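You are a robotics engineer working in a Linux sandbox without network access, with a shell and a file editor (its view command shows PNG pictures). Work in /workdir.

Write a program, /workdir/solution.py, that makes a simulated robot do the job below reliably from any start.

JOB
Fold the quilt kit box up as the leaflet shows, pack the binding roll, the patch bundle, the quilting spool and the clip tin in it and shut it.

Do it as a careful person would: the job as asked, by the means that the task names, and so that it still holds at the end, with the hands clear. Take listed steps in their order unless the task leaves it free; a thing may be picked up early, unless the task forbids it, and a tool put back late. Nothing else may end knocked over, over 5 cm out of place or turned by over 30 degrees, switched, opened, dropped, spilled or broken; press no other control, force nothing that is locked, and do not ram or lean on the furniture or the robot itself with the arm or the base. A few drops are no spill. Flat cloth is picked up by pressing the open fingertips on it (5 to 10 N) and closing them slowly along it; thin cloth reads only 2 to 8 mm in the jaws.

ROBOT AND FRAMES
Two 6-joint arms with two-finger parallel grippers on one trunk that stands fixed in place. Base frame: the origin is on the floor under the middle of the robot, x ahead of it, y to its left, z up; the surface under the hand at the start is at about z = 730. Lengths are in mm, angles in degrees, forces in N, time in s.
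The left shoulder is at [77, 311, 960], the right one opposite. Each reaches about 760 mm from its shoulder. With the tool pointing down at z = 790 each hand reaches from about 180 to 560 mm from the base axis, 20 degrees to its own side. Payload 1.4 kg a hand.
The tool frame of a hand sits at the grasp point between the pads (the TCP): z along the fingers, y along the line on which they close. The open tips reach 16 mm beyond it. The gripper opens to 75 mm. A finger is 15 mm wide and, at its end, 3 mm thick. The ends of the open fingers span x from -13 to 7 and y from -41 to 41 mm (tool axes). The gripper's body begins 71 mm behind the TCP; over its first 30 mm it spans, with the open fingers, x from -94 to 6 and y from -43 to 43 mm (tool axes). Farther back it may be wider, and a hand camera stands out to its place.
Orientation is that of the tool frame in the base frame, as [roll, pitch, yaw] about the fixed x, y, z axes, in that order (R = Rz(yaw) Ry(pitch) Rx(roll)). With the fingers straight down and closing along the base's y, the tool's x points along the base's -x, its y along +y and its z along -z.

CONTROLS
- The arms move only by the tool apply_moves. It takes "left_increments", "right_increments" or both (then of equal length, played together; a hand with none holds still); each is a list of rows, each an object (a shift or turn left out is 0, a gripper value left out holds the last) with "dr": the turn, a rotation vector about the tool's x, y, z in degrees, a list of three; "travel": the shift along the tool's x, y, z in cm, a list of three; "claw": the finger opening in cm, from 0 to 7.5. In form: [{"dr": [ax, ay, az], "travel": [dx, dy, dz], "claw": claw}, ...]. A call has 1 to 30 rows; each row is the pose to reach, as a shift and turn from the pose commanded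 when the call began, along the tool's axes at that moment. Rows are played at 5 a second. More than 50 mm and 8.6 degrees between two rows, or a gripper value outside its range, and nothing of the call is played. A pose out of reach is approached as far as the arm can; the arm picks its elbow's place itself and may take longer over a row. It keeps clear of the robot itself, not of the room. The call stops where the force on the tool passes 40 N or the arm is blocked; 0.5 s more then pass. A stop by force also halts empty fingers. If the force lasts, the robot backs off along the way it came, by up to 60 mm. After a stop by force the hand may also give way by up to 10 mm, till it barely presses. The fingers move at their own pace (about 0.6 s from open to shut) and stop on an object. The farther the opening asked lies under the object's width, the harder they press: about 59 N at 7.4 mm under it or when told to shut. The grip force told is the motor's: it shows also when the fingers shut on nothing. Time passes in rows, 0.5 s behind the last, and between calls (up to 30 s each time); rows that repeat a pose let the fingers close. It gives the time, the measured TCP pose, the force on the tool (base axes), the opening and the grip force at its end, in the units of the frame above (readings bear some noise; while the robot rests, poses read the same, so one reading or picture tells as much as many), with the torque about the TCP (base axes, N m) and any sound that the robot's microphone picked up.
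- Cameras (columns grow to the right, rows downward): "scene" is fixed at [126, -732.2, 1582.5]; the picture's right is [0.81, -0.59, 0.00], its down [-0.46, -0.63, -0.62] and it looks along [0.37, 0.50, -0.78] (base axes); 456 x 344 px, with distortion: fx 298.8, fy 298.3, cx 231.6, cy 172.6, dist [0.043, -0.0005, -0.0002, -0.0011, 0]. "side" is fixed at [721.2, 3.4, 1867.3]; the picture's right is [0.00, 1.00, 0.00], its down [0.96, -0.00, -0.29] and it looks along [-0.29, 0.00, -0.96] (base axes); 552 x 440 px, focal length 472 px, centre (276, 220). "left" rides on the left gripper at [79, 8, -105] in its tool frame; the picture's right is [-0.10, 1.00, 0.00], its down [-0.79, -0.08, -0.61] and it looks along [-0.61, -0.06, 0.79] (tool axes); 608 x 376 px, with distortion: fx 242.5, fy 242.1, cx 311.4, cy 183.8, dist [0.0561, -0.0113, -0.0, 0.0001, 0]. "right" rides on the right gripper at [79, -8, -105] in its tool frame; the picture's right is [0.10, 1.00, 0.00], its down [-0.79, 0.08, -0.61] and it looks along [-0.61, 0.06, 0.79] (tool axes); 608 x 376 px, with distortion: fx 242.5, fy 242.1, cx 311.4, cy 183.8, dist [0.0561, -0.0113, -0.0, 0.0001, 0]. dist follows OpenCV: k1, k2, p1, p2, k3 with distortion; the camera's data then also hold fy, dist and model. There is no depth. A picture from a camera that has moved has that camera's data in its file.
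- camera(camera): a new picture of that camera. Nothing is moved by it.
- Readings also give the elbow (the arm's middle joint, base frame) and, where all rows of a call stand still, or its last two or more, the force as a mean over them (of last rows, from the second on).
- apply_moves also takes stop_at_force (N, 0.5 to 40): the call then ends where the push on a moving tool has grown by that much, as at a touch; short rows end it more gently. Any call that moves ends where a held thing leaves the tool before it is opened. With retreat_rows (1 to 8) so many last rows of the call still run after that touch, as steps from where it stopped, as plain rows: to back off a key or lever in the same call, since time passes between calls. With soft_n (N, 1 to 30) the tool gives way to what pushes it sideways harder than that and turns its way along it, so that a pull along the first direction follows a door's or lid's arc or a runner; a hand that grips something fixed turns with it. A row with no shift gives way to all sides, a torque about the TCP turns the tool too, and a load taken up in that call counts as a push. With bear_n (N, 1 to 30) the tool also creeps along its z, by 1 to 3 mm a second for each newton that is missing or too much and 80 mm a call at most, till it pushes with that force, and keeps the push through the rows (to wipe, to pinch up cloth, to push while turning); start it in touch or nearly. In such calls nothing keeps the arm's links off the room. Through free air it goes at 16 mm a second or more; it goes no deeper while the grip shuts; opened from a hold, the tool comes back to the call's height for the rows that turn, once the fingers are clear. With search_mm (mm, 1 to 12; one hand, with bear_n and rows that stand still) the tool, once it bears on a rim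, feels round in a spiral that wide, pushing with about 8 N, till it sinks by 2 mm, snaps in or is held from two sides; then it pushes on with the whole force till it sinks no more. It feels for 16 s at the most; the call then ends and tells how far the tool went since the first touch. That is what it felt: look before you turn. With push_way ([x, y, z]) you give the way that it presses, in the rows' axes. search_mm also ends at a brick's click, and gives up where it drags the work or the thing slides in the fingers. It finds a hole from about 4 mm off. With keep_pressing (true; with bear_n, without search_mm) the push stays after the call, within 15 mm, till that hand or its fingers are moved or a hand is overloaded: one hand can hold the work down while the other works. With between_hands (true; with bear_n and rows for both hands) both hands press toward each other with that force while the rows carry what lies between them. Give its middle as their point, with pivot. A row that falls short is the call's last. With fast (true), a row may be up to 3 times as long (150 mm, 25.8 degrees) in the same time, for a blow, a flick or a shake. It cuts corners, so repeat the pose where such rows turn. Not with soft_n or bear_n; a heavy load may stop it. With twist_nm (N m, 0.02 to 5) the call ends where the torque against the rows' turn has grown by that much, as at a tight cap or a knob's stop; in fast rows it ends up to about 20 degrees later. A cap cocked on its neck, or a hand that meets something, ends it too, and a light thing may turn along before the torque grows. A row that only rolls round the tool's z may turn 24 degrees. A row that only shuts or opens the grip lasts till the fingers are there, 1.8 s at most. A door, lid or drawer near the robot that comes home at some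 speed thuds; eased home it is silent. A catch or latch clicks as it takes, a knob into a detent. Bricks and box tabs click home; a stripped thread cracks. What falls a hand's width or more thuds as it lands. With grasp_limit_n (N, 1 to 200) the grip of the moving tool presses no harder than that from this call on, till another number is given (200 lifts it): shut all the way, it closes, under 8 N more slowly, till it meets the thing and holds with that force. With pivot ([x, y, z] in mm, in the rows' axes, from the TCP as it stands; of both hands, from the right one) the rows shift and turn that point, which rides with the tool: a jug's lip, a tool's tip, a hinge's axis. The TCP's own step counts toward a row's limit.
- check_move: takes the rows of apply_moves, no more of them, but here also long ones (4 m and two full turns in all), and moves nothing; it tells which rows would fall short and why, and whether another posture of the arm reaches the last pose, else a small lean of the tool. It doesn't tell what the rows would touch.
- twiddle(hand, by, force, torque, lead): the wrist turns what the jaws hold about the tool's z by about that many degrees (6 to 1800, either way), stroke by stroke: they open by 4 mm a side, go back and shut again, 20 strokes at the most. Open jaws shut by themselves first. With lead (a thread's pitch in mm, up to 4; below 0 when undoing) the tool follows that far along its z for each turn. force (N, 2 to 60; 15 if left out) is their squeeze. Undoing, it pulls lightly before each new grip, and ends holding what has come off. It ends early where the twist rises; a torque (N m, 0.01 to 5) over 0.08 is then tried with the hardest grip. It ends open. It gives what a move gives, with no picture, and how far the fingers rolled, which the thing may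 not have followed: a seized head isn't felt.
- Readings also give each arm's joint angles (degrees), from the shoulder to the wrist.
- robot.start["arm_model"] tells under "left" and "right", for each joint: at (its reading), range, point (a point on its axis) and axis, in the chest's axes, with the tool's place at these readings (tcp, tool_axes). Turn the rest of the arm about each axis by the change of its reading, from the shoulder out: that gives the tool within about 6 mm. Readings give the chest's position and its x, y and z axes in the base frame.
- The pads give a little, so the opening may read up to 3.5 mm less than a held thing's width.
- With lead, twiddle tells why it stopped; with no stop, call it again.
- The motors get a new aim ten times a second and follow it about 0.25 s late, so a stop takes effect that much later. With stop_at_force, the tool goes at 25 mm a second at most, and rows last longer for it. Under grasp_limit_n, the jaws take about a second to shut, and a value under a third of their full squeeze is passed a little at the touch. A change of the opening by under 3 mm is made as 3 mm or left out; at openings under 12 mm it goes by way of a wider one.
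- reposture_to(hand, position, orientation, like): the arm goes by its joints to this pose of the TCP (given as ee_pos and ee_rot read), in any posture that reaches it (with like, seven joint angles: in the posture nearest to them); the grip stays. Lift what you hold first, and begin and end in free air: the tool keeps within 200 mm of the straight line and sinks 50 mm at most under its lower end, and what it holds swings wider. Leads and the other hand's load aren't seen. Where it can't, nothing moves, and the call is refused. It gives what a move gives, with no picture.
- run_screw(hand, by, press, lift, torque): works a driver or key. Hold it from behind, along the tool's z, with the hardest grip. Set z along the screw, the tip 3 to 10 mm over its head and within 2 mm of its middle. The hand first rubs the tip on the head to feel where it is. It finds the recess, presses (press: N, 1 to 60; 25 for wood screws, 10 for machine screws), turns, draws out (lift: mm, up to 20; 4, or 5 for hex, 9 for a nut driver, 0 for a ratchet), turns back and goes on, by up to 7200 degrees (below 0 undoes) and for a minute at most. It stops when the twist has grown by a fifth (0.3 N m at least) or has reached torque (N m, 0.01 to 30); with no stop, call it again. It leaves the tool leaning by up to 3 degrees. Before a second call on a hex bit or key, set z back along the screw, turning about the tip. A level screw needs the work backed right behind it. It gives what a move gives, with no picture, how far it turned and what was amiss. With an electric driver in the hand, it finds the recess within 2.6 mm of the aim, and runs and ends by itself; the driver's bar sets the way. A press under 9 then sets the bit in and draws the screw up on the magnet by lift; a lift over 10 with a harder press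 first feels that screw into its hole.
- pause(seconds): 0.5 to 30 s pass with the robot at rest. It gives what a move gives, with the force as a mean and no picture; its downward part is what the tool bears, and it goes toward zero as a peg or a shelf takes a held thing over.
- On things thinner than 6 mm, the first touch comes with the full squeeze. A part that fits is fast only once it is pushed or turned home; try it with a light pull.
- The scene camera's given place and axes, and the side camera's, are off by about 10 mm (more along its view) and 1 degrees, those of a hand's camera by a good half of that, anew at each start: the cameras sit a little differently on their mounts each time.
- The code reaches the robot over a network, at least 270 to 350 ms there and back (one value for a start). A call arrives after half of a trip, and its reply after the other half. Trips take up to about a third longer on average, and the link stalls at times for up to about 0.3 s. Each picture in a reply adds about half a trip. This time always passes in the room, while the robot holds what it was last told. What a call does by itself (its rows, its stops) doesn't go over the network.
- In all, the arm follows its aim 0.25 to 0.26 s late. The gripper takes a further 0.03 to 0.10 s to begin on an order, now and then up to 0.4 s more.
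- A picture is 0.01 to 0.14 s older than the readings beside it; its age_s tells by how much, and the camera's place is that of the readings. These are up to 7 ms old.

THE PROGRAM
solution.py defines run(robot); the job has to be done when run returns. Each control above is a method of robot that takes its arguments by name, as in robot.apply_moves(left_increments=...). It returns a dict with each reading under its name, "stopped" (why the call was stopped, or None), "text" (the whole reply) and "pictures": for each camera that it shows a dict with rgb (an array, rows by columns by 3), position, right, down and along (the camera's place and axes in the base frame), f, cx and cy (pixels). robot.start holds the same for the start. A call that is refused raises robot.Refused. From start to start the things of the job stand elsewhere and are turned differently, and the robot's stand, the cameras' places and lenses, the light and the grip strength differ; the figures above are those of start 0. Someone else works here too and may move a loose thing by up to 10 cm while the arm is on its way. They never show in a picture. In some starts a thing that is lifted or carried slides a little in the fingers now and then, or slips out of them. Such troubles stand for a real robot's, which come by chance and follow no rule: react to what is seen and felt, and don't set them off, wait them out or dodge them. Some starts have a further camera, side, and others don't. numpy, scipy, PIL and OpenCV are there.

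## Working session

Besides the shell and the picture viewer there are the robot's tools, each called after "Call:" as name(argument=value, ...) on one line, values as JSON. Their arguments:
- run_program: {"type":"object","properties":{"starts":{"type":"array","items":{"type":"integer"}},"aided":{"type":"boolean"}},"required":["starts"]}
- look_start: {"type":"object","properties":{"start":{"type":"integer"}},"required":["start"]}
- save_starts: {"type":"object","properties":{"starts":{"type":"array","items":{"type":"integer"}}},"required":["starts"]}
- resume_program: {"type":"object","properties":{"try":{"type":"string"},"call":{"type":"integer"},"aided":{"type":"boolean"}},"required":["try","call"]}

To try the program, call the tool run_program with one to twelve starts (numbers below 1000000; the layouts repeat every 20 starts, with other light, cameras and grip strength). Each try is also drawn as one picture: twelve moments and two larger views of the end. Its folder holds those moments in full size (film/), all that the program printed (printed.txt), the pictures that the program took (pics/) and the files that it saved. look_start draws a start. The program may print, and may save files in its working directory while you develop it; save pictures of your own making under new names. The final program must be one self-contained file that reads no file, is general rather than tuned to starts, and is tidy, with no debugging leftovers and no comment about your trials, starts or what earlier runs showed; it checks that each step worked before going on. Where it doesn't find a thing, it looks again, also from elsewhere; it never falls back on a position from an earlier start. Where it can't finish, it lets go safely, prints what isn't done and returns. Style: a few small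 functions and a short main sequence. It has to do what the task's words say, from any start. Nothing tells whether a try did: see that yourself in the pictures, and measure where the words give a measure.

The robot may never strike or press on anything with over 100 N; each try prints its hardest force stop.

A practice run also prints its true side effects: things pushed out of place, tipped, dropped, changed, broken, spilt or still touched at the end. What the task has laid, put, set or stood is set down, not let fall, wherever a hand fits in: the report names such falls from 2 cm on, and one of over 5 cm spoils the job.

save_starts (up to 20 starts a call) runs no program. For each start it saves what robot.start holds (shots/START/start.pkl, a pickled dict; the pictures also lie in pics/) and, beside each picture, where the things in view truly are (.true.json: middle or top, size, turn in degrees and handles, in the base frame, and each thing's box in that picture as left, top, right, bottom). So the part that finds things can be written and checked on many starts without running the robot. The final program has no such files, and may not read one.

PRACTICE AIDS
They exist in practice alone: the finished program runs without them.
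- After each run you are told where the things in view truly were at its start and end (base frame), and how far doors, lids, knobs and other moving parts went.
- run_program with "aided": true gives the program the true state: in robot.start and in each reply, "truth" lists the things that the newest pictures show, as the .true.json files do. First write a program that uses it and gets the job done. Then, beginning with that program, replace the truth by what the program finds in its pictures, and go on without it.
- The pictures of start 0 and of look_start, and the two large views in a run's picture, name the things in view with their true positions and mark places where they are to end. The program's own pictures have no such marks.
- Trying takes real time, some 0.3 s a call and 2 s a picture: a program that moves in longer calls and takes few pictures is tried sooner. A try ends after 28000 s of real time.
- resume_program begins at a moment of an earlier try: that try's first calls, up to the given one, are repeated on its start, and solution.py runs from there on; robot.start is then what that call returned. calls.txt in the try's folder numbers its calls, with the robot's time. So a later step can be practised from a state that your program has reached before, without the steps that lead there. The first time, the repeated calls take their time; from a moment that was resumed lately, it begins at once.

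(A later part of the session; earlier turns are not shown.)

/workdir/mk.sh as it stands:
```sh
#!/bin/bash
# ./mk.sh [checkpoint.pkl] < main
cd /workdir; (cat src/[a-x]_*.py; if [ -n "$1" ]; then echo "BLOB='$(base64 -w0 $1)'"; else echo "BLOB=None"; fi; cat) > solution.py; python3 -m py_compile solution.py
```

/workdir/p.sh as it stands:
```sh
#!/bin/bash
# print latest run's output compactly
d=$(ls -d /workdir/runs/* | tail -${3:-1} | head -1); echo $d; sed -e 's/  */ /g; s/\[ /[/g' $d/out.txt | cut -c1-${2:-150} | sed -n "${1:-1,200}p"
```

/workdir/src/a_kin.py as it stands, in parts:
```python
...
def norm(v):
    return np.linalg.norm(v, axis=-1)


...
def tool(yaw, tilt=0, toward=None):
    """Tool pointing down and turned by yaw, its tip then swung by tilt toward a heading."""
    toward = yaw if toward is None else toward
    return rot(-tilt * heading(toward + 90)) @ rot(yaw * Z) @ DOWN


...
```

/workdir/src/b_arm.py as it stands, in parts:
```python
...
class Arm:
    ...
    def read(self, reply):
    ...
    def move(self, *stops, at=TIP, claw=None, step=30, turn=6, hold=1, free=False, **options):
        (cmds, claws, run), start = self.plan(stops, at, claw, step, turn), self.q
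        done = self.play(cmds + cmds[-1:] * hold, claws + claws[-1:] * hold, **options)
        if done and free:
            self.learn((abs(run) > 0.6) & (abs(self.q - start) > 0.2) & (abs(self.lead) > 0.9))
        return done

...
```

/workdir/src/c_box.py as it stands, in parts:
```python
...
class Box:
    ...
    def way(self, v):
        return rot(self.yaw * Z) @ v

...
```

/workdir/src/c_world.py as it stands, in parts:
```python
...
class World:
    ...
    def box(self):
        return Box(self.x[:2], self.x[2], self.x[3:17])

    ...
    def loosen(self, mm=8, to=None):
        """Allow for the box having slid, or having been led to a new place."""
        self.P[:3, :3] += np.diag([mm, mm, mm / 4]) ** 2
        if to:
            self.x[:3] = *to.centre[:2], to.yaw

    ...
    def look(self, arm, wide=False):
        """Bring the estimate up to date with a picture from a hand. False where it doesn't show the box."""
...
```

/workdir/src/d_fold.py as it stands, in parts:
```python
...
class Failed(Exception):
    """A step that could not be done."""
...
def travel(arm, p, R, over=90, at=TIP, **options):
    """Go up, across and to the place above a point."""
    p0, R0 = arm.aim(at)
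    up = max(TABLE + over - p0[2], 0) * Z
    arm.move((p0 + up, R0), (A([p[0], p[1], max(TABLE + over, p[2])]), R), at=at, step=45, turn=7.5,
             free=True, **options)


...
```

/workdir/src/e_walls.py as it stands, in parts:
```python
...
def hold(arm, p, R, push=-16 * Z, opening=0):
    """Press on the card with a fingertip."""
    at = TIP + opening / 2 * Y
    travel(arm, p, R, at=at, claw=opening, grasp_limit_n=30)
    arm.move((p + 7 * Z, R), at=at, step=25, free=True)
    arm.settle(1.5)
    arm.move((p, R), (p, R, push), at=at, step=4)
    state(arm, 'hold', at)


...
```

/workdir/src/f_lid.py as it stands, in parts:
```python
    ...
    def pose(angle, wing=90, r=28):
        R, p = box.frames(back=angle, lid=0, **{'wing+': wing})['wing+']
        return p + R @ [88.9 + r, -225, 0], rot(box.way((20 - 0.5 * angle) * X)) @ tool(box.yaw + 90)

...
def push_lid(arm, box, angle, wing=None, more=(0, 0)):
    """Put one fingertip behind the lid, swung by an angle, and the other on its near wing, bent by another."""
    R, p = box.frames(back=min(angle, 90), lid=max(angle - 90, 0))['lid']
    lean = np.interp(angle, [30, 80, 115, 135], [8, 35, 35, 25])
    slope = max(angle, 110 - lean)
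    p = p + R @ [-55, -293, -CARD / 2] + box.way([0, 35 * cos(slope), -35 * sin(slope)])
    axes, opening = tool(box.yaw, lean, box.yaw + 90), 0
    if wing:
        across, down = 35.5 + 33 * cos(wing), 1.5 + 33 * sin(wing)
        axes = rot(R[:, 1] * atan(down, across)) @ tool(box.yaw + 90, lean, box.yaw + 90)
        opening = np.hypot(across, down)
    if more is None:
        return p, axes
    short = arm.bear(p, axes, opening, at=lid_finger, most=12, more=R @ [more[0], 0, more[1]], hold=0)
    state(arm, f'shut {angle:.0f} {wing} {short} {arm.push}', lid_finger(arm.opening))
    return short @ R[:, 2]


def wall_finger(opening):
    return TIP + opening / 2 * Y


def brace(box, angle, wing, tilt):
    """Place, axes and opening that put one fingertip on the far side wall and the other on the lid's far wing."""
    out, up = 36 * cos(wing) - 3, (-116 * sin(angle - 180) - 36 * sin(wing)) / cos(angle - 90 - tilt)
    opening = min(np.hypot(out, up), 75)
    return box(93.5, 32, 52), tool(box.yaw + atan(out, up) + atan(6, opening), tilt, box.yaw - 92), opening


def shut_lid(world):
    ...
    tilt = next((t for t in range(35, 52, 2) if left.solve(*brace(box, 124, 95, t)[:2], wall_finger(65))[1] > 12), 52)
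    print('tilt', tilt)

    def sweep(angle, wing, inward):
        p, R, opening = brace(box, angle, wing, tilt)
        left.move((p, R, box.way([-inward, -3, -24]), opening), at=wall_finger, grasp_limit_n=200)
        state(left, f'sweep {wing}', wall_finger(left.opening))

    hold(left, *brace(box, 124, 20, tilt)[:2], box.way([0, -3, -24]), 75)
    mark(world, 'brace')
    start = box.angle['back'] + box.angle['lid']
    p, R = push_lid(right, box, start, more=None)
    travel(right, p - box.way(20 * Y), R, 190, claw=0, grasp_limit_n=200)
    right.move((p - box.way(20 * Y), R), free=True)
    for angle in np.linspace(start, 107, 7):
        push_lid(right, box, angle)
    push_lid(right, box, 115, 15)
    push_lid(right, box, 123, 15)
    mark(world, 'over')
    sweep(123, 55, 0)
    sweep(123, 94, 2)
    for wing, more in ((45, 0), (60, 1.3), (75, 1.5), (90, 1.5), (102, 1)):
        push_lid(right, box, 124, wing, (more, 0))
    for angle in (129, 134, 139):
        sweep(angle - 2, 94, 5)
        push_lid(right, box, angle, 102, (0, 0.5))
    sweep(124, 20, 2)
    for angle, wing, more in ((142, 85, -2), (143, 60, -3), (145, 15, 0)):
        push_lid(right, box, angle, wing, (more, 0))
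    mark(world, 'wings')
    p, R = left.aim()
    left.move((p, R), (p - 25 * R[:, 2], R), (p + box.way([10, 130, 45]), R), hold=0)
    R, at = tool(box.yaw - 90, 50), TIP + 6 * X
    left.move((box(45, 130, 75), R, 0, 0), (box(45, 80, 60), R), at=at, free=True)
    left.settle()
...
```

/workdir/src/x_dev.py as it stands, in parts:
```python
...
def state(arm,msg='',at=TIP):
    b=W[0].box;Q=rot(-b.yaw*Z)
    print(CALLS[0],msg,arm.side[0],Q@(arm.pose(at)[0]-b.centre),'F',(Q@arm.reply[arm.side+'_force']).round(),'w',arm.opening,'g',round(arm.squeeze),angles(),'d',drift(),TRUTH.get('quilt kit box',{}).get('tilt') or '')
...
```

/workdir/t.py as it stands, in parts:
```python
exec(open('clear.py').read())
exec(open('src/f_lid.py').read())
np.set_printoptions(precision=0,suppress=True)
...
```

```bash
cd /workdir && ./p.sh 1,100 200
```

```text
/workdir/runs/087_start16
518 look l 38 0 [375.2 -112.5 -1.1] moved [-0.5 0.5 0.6] d [-1.3 -0.3 -0.8] tuck=65(74) wing-=41(45) wing+=58(52)
tilt 39
523 hold l [106.7 29. 50.7] F [1. 1. 19.] w 73.7 g 0 front=89 top=89 inner=90 back=32 tuck=74 side-=90 back ear-=92 wing-=45 side+=91 back ear+=90 wing+=52 d [5.7 -0.3 -0.8] 22
MARK brace 523
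526 shut 32 None [0. 0.5 1. ] [-0. 0.1 0.5] r [-55.1 -268.2 76.8] F [6. -3. -1.] w 0.0 g 42 back=36 side+=89 d [23.7 8.7 -2.8] 62
527 shut 45 None [-2.2 5.5 1.8] [-0.1 0.8 1. ] r [-52.8 -241.1 111. ] F [-1. -0. -4.] w 0.0 g 41 d [23.7 8.7 -2.8] 62
528 shut 57 None [1.1 1.1 1. ] [0. 1. 1.3] r [-56.2 -197.7 140.4] F [-1. -1. -3.] w 0.0 g 42 d [23.7 8.7 -2.8] 62
529 shut 70 None [1.6 -0.3 0.1] [0.2 0.9 1.3] r [-56.8 -151.9 162.2] F [-1. -1. -3.] w 0.0 g 42 d [23.7 8.7 -2.8] 62
530 shut 82 None [-1.2 0. -2.3] [0.1 1.3 0.5] r [-54. -109.4 175.8] F [6. -2. -1.] w 0.0 g 42 d [23.7 8.7 -2.8] 62
531 shut 95 None [1.4 -0.9 -2.5] [0.3 1.4 -0.3] r [-56.5 -74.9 177.6] F [6. -2. 2.] w 0.0 g 41 back=41 d [23.7 8.7 -2.8] 62
532 shut 107 None [2. -2. -3.8] [0.6 1.5 -1.3] r [-57.1 -47.5 174.1] F [6. -0. 1.] w 0.0 g 41 back=46 wing-=47 d [23.7 8.7 -2.8] 62
533 shut 115 15 [0.7 -1.6 -0.2] [0.7 1.2 -1.3] r [-56. -31.7 164.4] F [5. -1. 3.] w 67.9 g 0 back=40 d [23.7 8.7 -2.6] 62
534 shut 123 15 [4.5 -3.2 3. ] [0.8 0.3 -0.3] r [-59.8 -15.1 153.1] F [-4. -3. -3.] w 67.9 g 0 d [23.7 8.7 -2.6] 62
MARK over 534
535 sweep 55 l [113.9 33.8 28.9] F [10. -3. 13.] w 69.4 g 0 wing-=45 d [19.7 9.7 -3.6] 59
536 sweep 94 l [103. 30.1 34.6] F [10. -6. 16.] w 61.2 g 0 back=36 d [1.7 21.7 -12.3] 54
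537 shut 124 45 [18.3 -8.5 6.6] [3.4 -1.1 -0.4] r [-73.4 -8.4 148.4] F [1. 2. 3.] w 64.4 g 0 d [-3.3 23.7 -14.2] 53
538 shut 124 60 [14.6 0.1 9.2] [6.8 -1.5 -0.4] r [-70.1 -16.6 145.5] F [-1. 3. 2.] w 59.3 g 0 d [-1.3 22.7 -13.1] 53
539 shut 124 75 [0.2 3.1 1. ] [8.3 -1.1 -0.4] r [-55. -19.6 154. ] F [-3. 0. 3.] w 55.8 g 0 d [7.7 20.7 -11.3] 55
540 shut 124 90 [-12.6 3.1 -10.4] [6.8 -0.6 -0.2] r [-42.5 -19.1 165.3] F [-1. 1. 2.] w 49.1 g 0 back=34 d [11.7 30.7 -14.5] 65
541 shut 124 102 [-11.7 0.5 -10.8] [4.8 -0.3 -0.1] r [-43.4 -16.5 165.7] F [-0. 0. 2.] w 44.1 g 0 d [10.7 30.7 -14.5] 65
542 sweep 94 l [101.8 37.3 26.6] F [10. -4. 14.] w 56.6 g 0 d [9.7 30.7 -14.7] 65
543 shut 129 102 [-6.8 4. -3.7] [2.2 0.5 0.3] r [-48.2 -11.5 152.3] F [-2. -5. -1.] w 44.5 g 0 d [5.7 33.7 -15.9] 64
544 sweep 94 l [96.1 35.4 25.7] F [12. -5. 15.] w 49.5 g 0 d [4.7 34.7 -16.6] 63
545 shut 134 102 [-3.8 -1.2 -2.5] [0.8 0.7 0.5] r [-51.2 1.8 144.1] F [-2. -6. -1.] w 44.5 g 0 d [2.7 36.7 -17.8] 63
546 sweep 94 l [92.6 33.5 26.5] F [11. -6. 15.] w 43.3 g 0 d [0.7 37.7 -18.6] 62
547 shut 139 102 [-1.3 -2.8 -2.1] [0.6 0.7 -0. ] r [-53.8 10.9 136. ] F [1. -1. 4.] w 44.5 g 0 d [-1.3 39.7 -19.8] 62
! 548 left ['stopped in row 7 (left hand): the force on the tool passed its limit at 116 N (the readings are from after the stop); the commanded pose is now the me']
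548 sweep 20 l [89.5 42.2 2.1] F [8. -3. 2.] w 74.9 g 0 d [-13.3 33.7 -4. ] 76
549 shut 142 85 [2.9 -4.2 -1.5] [0.4 0.6 -1.3] r [-58. 16.4 130.3] F [-0. 5. -2.] w 51.5 g 0 d [-14.3 33.7 -3.8] 76
550 shut 143 60 [8.7 -1.5 5.7] [-1.1 0.3 -1.3] r [-63.7 14.8 121.5] F [-2. 1. -4.] w 60.5 g 0 d [-14.3 33.7 -3.8] 76
551 shut 145 15 [4.6 -0.4 1.6] [-0.5 0.2 -1.4] r [-60.6 16.6 121.9] F [-6. -3. -1.] w 66.3 g 0 d [-14.3 33.7 -3.8] 76
MARK wings 551
557 horn l [21. 105.8 7.3] F [1. -1. 6.] w 0.0 g 45 back=24 d [106.7 228.7 -34.1] 25
MARK horn 557
558 shut 148 15 [10. 1.6 2.5] [1. 0.7 -2.8] r [-66. 18.1 115.7] F [1. -1. 2.] w 66.3 g 0 d [106.7 228.7 -34.1] 25
559 shut 152 15 [4.8 2.2 2. ] [1.7 1.2 -3.5] r [-60.8 22. 108.8] F [1. -0. 3.] w 66.3 g 0 d [106.7 228.7 -34.1] 25
560 shut 156 15 [3.2 0.6 1.5] [2. 1.4 -4. ] r [-59.2 27.4 101.5] F [1. -1. 3.] w 66.3 g 0 d [106.7 228.7 -34.1] 25
561 shut 160 15 [1.8 0.5 0.6] [2.3 1.6 -4.6] r [-57.8 30.9 94.5] F [2. 1. 3.] w 66.3 g 0 d [106.7 228.7 -34.1] 25
562 shut 164 15 [1.3 0.1 1.1] [2.3 1.6 -4.8] r [-57.3 34.1 85.8] F [1. -2. 2.] w 66.3 g 0 d [106.7 228.7 -34.1] 25
563 shut 168 15 [1.1 1.6 1.5] [2.3 1.8 -5. ] r [-57.1 34.8 77. ] F [1. -0. 4.] w 66.3 g 0 d [106.7 228.7 -34.1] 25
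564 shut 172 15 [1.2 0.5 0.9] [2.4 1.8 -5.4] r [-57.2 37.5 69.2] F [1. 0. 3.] w 66.3 g 0 d [106.7 228.7 -34.1] 25
566 shut 176 15 [0.9 1. 0.7] [2.4 1.9 -5.4] r [-56.9 38. 60.8] F [1. 0. 4.] w 66.3 g 0 d [106.7 227.7 -33.9] 24
567 shut 180 15 [0.8 -1.1 -0.5] [2.7 1.9 -5.6] r [-56.9 40.5 53.3] F [0. -1. 3.] w 66.3 g 0 d [106.7 227.7 -33.9] 24
568 shut 181 15 [-1. -3.2 -1.8] [2.7 1.6 -5.8] r [-55.1 42.6 52.5] F [0. 1. 4.] w 66.3 g 0 d [106.7 227.7 -33.9] 24
MARK down 568
569 up r [-78.2 48.4 117. ] F [-1. -1. -2.] w 66.3 g 0 d [106.7 227.7 -33.9] 24
 watch [24.3, -0.4, 74.0, 44.6, 51.4] 0
 watch [24.3, -0.4, 74.0, 44.6, 51.4] 0
 watch [24.3, -0.4, 74.0, 44.6, 51.4] 0
```

```bash
cd /workdir && cat > /tmp/m2.txt <<'EOF'
def main(w):
    R,L=w.right,w.left
    travel(L, w.box(20, 90, 110), tool(w.box.yaw, 35, w.box.yaw - 80), claw=75, grasp_limit_n=200)
    w.loosen(3);w.look(L);box=w.box
    p,Q,o=brace(box,124,20,39)
    hold(L,p,Q,box.way([-3,-1,-10]),75)
    for f in (4,5,6,7,8,9,10,11,12):
        L.move((p,Q,box.way([-f,-2,-20])),at=wall_finger(75));state(L,f'f {f}',wall_finger(75))
        if norm(L.pose(wall_finger(75))[0]-p)>12: break
    L.move((p+50*Z,Q),at=wall_finger(75))
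EOF
./mk.sh runs/083_start16/ck_lidup.pkl < /tmp/m2.txt
```

```text
(no output)
```

Call:
resume_program(try="083_start16", call=516, aided=true)

```text
start 16: the program ran to its end; ended at 1001 s after 17 calls; force stops 0; side effects: none; picture: runs/088_start16/film.png
truly, at the start (base frame, mm): quilt kit box middle [431.0, -170.0, 731.0], turned 176.0 degrees; binding roll middle [299.0, 189.0, 753.0], turned -90.0 degrees; quilt kit box inside top [431.0, -172.0, 733.0], turned 176.0 degrees; patch bundle middle [423.0, 125.0, 749.0], turned -86.0 degrees; quilting spool middle [326.0, 117.0, 755.0], turned -90.0 degrees; clip tin middle [401.0, 195.0, 747.0], turned -93.0 degrees; quilt kit box right front ear middle [321.0, -52.0, 731.0], turned to -0.0 degrees (shut 90.0, open 0.0); quilt kit box right side middle [313.0, -161.0, 731.0], turned to 0.0 degrees (shut 90.0, open 0.0); parts board middle [361.0, 157.0, 734.0], turned -90.0 degrees; quilt kit box front wall middle [439.0, -61.0, 731.0], turned to -0.0 degrees (shut 90.0, open 0.0); quilt kit box right back ear middle [305.0, -270.0, 731.0], turned to 0.0 degrees (shut 90.0, open 0.0); quilt kit box wall top middle [441.0, -33.0, 731.0], turned to -0.0 degrees (shut 90.0, open 0.0); quilt kit box inner wall middle [444.0, -5.0, 731.0], turned to -0.0 degrees (shut 90.0, open 0.0); quilt kit box back wall middle [423.0, -279.0, 731.0], turned to -0.0 degrees (shut 90.0, open 0.0); quilt kit box right lid wing middle [307.0, -378.0, 731.0], turned to 0.0 degrees (shut 90.0, open 0.0); quilt kit box left front ear middle [558.0, -69.0, 731.0], turned to -0.0 degrees (shut 90.0, open 0.0)
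truly, at the end (base frame, mm): quilt kit box middle [344.0, -116.0, 731.0], turned -177.0 degrees; binding roll middle [299.0, 189.0, 753.0], turned -90.0 degrees; quilt kit box inside top [345.0, -118.0, 733.0], turned -177.0 degrees; patch bundle middle [423.0, 125.0, 749.0], turned -86.0 degrees; quilting spool middle [326.0, 117.0, 755.0], turned -90.0 degrees; clip tin middle [401.0, 195.0, 747.0], turned -93.0 degrees; quilt kit box left side middle [437.0, -112.0, 757.0], turned to 91.5 degrees (shut 90.0, open 0.0); quilt kit box left back ear middle [413.0, -194.0, 756.0], turned to 90.1 degrees (shut 90.0, open 0.0); quilt kit box wall top middle [341.0, -35.0, 782.0], turned to 89.4 degrees (shut 90.0, open 0.0); quilt kit box lid flap middle [356.0, -371.0, 861.0], turned to 73.9 degrees (shut 90.0, open 0.0); quilt kit box inner wall middle [341.0, -39.0, 757.0], turned to 89.8 degrees (shut 90.0, open 0.0); quilt kit box front wall middle [341.0, -32.0, 757.0], turned to 89.4 degrees (shut 90.0, open 0.0); quilt kit box back wall middle [349.0, -221.0, 745.0], turned to 32.2 degrees (shut 90.0, open 0.0); quilt kit box left lid wing middle [454.0, -300.0, 815.0], turned to 51.6 degrees (shut 90.0, open 0.0); quilt kit box right lid wing middle [250.0, -310.0, 813.0], turned to 44.6 degrees (shut 90.0, open 0.0); quilt kit box lid middle [353.0, -309.0, 800.0], turned to -0.3 degrees (shut 90.0, open 0.0)
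truly, parts that move: quilt kit box right front ear turns from 90 (shut) to 0 (open) degrees: -0 at the start, -0 to -0 on the way, -0 at the end; quilt kit box right side turns from 90 (shut) to 0 (open) degrees: 0 at the start, 0 to 90.1 on the way, 90.1 at the end; quilt kit box front wall turns from 90 (shut) to 0 (open) degrees: -0 at the start, -0 to 89.4 on the way, 89.4 at the end; quilt kit box right back ear turns from 90 (shut) to 0 (open) degrees: 0 at the start, 0 to 92.1 on the way, 92.1 at the end; quilt kit box wall top turns from 90 (shut) to 0 (open) degrees: -0 at the start, -0 to 89.4 on the way, 89.4 at the end; quilt kit box inner wall turns from 90 (shut) to 0 (open) degrees: -0 at the start, -0 to 89.8 on the way, 89.8 at the end; quilt kit box back wall turns from 90 (shut) to 0 (open) degrees: -0 at the start, -0 to 32.3 on the way, 32.2 at the end; quilt kit box right lid wing turns from 90 (shut) to 0 (open) degrees: 0 at the start, 0 to 44.6 on the way, 44.6 at the end
```

```bash
cd /workdir && ./p.sh 1,100 130
```

```text
/workdir/runs/088_start16
518 look l 34 0 [375.1 -112.3 -1.1] moved [-0.7 0.7 0.7] d [-1.1 -0.5 -0.8] tuck=65(74) wing-=41(45) back ear+=80(90) wing+=58(52)
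523 hold l [90. 29.6 54.8] F [4. -1. 12.] w 74.5 g 0 front=89 top=89 inner=90 back=32 tuck=74 side-=90 back ear-=92 wing-=45 side+
524 f 4 l [89.3 28.9 56.1] F [-3. 5. 22.] w 74.1 g 0 d [-1.1 -0.5 -0.8] 
525 f 5 l [87.8 29.4 54.5] F [3. 3. 22.] w 74.1 g 0 d [-1.1 -0.5 -0.8] 
526 f 6 l [88. 28.8 56.1] F [-3. 5. 23.] w 73.7 g 0 d [-1.1 -0.5 -0.8] 
527 f 7 l [86.8 29.7 54.4] F [3. 4. 22.] w 73.7 g 0 d [-1.1 -0.5 -0.8] 
528 f 8 l [86.6 29.7 54.4] F [7. 3. 22.] w 73.7 g 0 d [-1.1 -0.5 -0.8] 
529 f 9 l [86.4 29.5 54.9] F [8. 3. 21.] w 73.7 g 0 d [-1.1 -0.5 -0.8] 
530 f 10 l [86.4 29.3 54.9] F [1. 6. 22.] w 73.7 g 0 d [-1.1 -0.5 -0.8] 
531 f 11 l [86.5 29.2 54.9] F [13. 2. 23.] w 73.7 g 0 d [-2.1 -0.5 -0.8] 
532 f 12 l [86.3 28.9 55. ] F [7. 4. 22.] w 73.7 g 0 d [-2.1 -0.5 -0.8] 
```

```bash
cd /workdir && python3 - <<'E'
s=open('src/e_walls.py').read()
s=s.replace("""    arm.move((p, R), (p, R, push), at=at, step=4)
    state(arm, 'hold', at)
""","""    arm.move((p, R), (p, R, -3 * Z), (p, R, push), at=at, step=4)
    state(arm, 'hold', at)
    if norm(arm.pose(at)[0] - p) > 11:
        raise Failed('the box gives way under the finger')
""")
open('src/e_walls.py','w').write(s)
s=open('src/f_lid.py').read()
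s=s.replace("box.way([0, -3, -24])","box.way([-5, -2, -22])").replace("box.way([-inward, -3, -24])","box.way([-inward, -2, -22])")
s=s.replace("sweep(123, 55, 0)","sweep(123, 55, 5)").replace("sweep(123, 94, 2)","sweep(123, 94, 7)").replace("94, 5)","94, 8)").replace("sweep(124, 20, 2)","sweep(124, 20, 5)")
s=s.replace("""    sweep(124, 20, 5)
    for angle, wing, more in ((142, 85, -2), (143, 60, -3), (145, 15, 0)):
        push_lid(right, box, angle, wing, (more, 0))
""","""    for angle, wing, more in ((141, 85, -2), (142, 60, -3), (143, 15, 0)):
        push_lid(right, box, angle, wing, (more, 0))
    sweep(124, 20, 5)
""")
s=s.replace("    return short @ R[:, 2]\n","    if norm(short) > 18:\n        raise Failed('the lid is stuck')\n    if TRUTH['quilt kit box']['tilt'] > 10: raise Failed('tips')\n    return short @ R[:, 2]\n")
open('src/f_lid.py','w').write(s)
E
./mk.sh runs/083_start16/ck_lidup.pkl < /tmp/m.txt
```

```text
(no output)
```

Call:
resume_program(try="083_start16", call=516, aided=true)

```text
start 16: the program ran to its end; ended at 1048 s after 43 calls; force stops 0; side effects: kit box is still touched; kit box lid is still touched; picture: runs/089_start16/film.png
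truly, at the start (base frame, mm): quilt kit box middle [431.0, -170.0, 731.0], turned 176.0 degrees; binding roll middle [299.0, 189.0, 753.0], turned -90.0 degrees; quilt kit box inside top [431.0, -172.0, 733.0], turned 176.0 degrees; patch bundle middle [423.0, 125.0, 749.0], turned -86.0 degrees; quilting spool middle [326.0, 117.0, 755.0], turned -90.0 degrees; clip tin middle [401.0, 195.0, 747.0], turned -93.0 degrees; quilt kit box right front ear middle [321.0, -52.0, 731.0], turned to -0.0 degrees (shut 90.0, open 0.0); quilt kit box right side middle [313.0, -161.0, 731.0], turned to 0.0 degrees (shut 90.0, open 0.0); parts board middle [361.0, 157.0, 734.0], turned -90.0 degrees; quilt kit box front wall middle [439.0, -61.0, 731.0], turned to -0.0 degrees (shut 90.0, open 0.0); quilt kit box right back ear middle [305.0, -270.0, 731.0], turned to 0.0 degrees (shut 90.0, open 0.0); quilt kit box wall top middle [441.0, -33.0, 731.0], turned to -0.0 degrees (shut 90.0, open 0.0); quilt kit box inner wall middle [444.0, -5.0, 731.0], turned to -0.0 degrees (shut 90.0, open 0.0); quilt kit box back wall middle [423.0, -279.0, 731.0], turned to -0.0 degrees (shut 90.0, open 0.0); quilt kit box right lid wing middle [307.0, -378.0, 731.0], turned to 0.0 degrees (shut 90.0, open 0.0); quilt kit box left front ear middle [558.0, -69.0, 731.0], turned to -0.0 degrees (shut 90.0, open 0.0)
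truly, at the end (base frame, mm): quilt kit box middle [393.0, -13.0, 731.0], turned 173.0 degrees; binding roll middle [299.0, 190.0, 753.0], turned -90.0 degrees; quilt kit box inside top [393.0, -15.0, 733.0], turned 173.0 degrees; patch bundle middle [423.0, 125.0, 749.0], turned -86.0 degrees; clip tin middle [401.0, 196.0, 747.0], turned -93.0 degrees; quilt kit box right lid wing middle [290.0, -52.0, 851.0], turned to 63.5 degrees (shut 90.0, open 0.0); quilt kit box inner wall middle [402.0, 64.0, 757.0], turned to 89.8 degrees (shut 90.0, open 0.0); quilt kit box front wall middle [403.0, 71.0, 757.0], turned to 89.4 degrees (shut 90.0, open 0.0); quilt kit box wall top middle [403.0, 68.0, 782.0], turned to 89.3 degrees (shut 90.0, open 0.0); quilt kit box right side middle [300.0, -2.0, 757.0], turned to 89.2 degrees (shut 90.0, open 0.0); quilt kit box left side middle [486.0, -24.0, 757.0], turned to 91.0 degrees (shut 90.0, open 0.0); quilt kit box right back ear middle [319.0, -85.0, 757.0], turned to 91.9 degrees (shut 90.0, open 0.0); quilt kit box back wall middle [383.0, -102.0, 756.0], turned to 76.1 degrees (shut 90.0, open 0.0); quilt kit box lid middle [385.0, -81.0, 854.0], turned to 34.6 degrees (shut 90.0, open 0.0); quilt kit box left back ear middle [449.0, -101.0, 756.0], turned to 90.2 degrees (shut 90.0, open 0.0); quilt kit box lid flap middle [391.0, -32.0, 927.0], turned to 73.0 degrees (shut 90.0, open 0.0)
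truly, parts that move: quilt kit box right front ear turns from 90 (shut) to 0 (open) degrees: -0 at the start, -0 to -0 on the way, -0 at the end; quilt kit box right side turns from 90 (shut) to 0 (open) degrees: 0 at the start, 0 to 90.1 on the way, 89.2 at the end; quilt kit box front wall turns from 90 (shut) to 0 (open) degrees: -0 at the start, -0 to 89.4 on the way, 89.4 at the end; quilt kit box right back ear turns from 90 (shut) to 0 (open) degrees: 0 at the start, 0 to 92.1 on the way, 91.9 at the end; quilt kit box wall top turns from 90 (shut) to 0 (open) degrees: -0 at the start, -0 to 89.4 on the way, 89.3 at the end; quilt kit box inner wall turns from 90 (shut) to 0 (open) degrees: -0 at the start, -0 to 89.8 on the way, 89.8 at the end; quilt kit box back wall turns from 90 (shut) to 0 (open) degrees: -0 at the start, -0 to 88 on the way, 76.1 at the end; quilt kit box right lid wing turns from 90 (shut) to 0 (open) degrees: 0 at the start, 0 to 114 on the way, 63.5 at the end
FAILED the lid is stuck
```

```bash
cd /workdir && ./p.sh 1,100 200
```

```text
/workdir/runs/089_start16
518 look l 38 0 [375.2 -112.5 -1.1] moved [-0.6 0.5 0.6] d [-1.2 -0.3 -0.8] tuck=65(74) wing-=41(45) wing+=58(52)
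tilt 39
524 hold l [89.8 29.6 55.1] F [-2. 5. 24.] w 73.7 g 0 front=89 top=89 inner=90 back=32 tuck=74 side-=90 back ear-=92 wing-=45 side+=91 back ear+=90 wing+=52 d [0.8 0.7 -1.4] 
MARK brace 524
527 shut 32 None [3.2 1.1 2.2] [0.3 0.2 0.9] r [-58.3 -268.8 75.7] F [5. -2. -2.] w 0.0 g 41 d [0.8 0.7 -1.9] 
528 shut 45 None [-4.1 5.6 1.2] [0. 1. 1.2] r [-50.9 -241.2 111.6] F [-2. -2. -3.] w 0.0 g 42 back=41 d [0.8 0.7 -1.9] 
529 shut 57 None [-1.1 2.4 1. ] [-0.1 1.3 1.4] r [-54. -199. 140.5] F [0. -1. -2.] w 0.0 g 42 back=53 lid=2 d [0.8 0.7 -1.9] 
530 shut 70 None [1. -0.2 0.4] [0. 1.2 1.6] r [-56.1 -152. 161.9] F [-0. -2. -4.] w 0.0 g 42 back=66 d [0.8 0.7 -1.9] 
531 shut 82 None [0.1 -0.5 -1.5] [0.1 1.3 1.1] r [-55.2 -108.9 175. ] F [6. -3. -0.] w 0.0 g 42 back=78 lid=5 d [0.8 0.7 -1.9] 
532 shut 95 None [0.6 0.1 -1.4] [0.2 1.6 0.5] r [-55.7 -76. 176.4] F [7. -2. 2.] w 0.0 g 41 back=88 d [0.8 0.7 -1.9] 
533 shut 107 None [3.6 0.2 -0.8] [0.7 1.9 0.1] r [-58.7 -49.7 171.1] F [6. -2. 0.] w 0.0 g 42 lid=15 d [0.8 0.7 -1.9] 
534 shut 115 15 [-4.4 -2.1 -2.6] [0.1 1.6 0.3] r [-50.7 -31.2 166.9] F [6. -0. 2.] w 68.2 g 0 lid=24 d [0.8 0.7 -1.9] 
535 shut 123 15 [-2. -3.8 -3.1] [0.1 1.2 -0.1] r [-53.2 -14.4 159.1] F [-4. -3. -2.] w 68.2 g 0 lid=32 d [0.8 0.7 -1.9] 
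MARK over 535
536 sweep 55 l [88.3 28.4 54.8] F [9. -1. 17.] w 69.8 g 0 wing+=61 d [-0.2 0.7 -2.4] 
537 sweep 94 l [86.1 28.7 53.6] F [10. -2. 18.] w 61.2 g 0 wing+=95 d [-1.2 1.7 -3.5] 
538 shut 124 45 [0.5 -4.7 -1.5] [0.3 0.6 -0.2] r [-55.2 -11.9 156.5] F [6. 2. 2.] w 65.1 g 0 d [-1.2 1.7 -3.5] 
539 shut 124 60 [2.1 1.7 2.9] [1.6 0.6 0.3] r [-57. -18.2 152. ] F [3. 2. 1.] w 60.5 g 0 wing-=52 d [-1.2 1.7 -3.6] 
540 shut 124 75 [3. 1.5 3.1] [3.5 0.6 0.5] r [-58.1 -17.8 151.8] F [-1. -1. 3.] w 55.0 g 1 wing-=68 d [-2.2 1.7 -3.6] 
541 shut 124 90 [3.4 1.8 2.2] [6. 0.9 -0. ] r [-58.4 -18.2 152.7] F [-3. -2. 5.] w 49.5 g 1 wing-=81 d [-2.2 2.7 -4.1] 
542 shut 124 102 [2.2 2.3 2.3] [7.5 1.1 -0.1] r [-57. -18.9 152.7] F [-3. -2. 4.] w 44.9 g 1 wing-=98 d [-2.2 2.7 -4.1] 
543 sweep 94 l [86.1 28.1 53.3] F [9. -1. 17.] w 56.2 g 0 lid=34 wing+=97 d [-2.2 2.7 -4.1] 
544 shut 129 102 [-3.4 4.1 -3.2] [6.9 2.1 -0.8] r [-51.5 -11.8 151.8] F [-6. -6. -1.] w 44.5 g 1 wing-=113 d [-3.2 2.7 -4.6] 
545 sweep 94 l [85.1 27.5 53.2] F [10. -3. 18.] w 50.3 g 0 d [-3.2 2.7 -4.8] 
546 shut 134 102 [-3.8 4.1 -6.5] [7.2 3.3 -2.6] r [-51.2 -3.5 148.1] F [-7. -8. 2.] w 44.5 g 2 lid=38 d [-3.2 2.7 -4.8] 
547 sweep 94 l [84.4 26.9 53.3] F [11. -3. 18.] w 42.5 g 0 d [-4.2 2.7 -4.8] 
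548 shut 139 102 [-4.2 3. -8.9] [7.8 4.4 -5.1] r [-50.7 5.1 142.7] F [-6. -3. 8.] w 44.5 g 3 lid=42 wing+=101 d [-4.2 2.7 -4.8] 
549 shut 141 85 [-7.4 4.8 -10.9] [5.7 5.5 -7.1] r [-47.3 6.1 141.6] F [-6. -4. 3.] w 52.3 g 3 wing-=102 d [-4.2 2.7 -4.8] 
550 shut 142 60 [-8.7 2.6 -11.1] [2.8 6.7 -9.3] r [-46.3 9.8 139.9] F [-6. -6. 6.] w 60.1 g 1 lid=44 wing-=86 d [-5.2 2.7 -5.3] 
551 shut 143 15 [-10.2 -1.4 -7. ] [1.8 6.7 -9.8] r [-44.6 15.2 134.2] F [-7. -8. 8.] w 69.0 g 0 lid=48 wing+=97 d [-5.2 3.7 -5.3] 
552 sweep 20 l [84. 24.7 55.9] F [-1. 4. 21.] w 73.3 g 0 lid=52 wing+=90 d [-8.2 5.7 -7. ] 
MARK wings 552
558 horn l [14. 107.3 3.5] F [-1. 0. 4.] w 0.0 g 45 back=74 lid=33 wing-=64 wing+=59 d [16.8 100.7 -5.9] 
MARK horn 558
559 shut 148 15 [14.9 -11.4 11.4] [2. 3.6 -5.4] r [-69.8 30.9 107. ] F [1. 0. 3.] w 69.0 g 0 back=76 lid=35 d [16.8 100.7 -5.9] 
FAILED the lid is stuck
```

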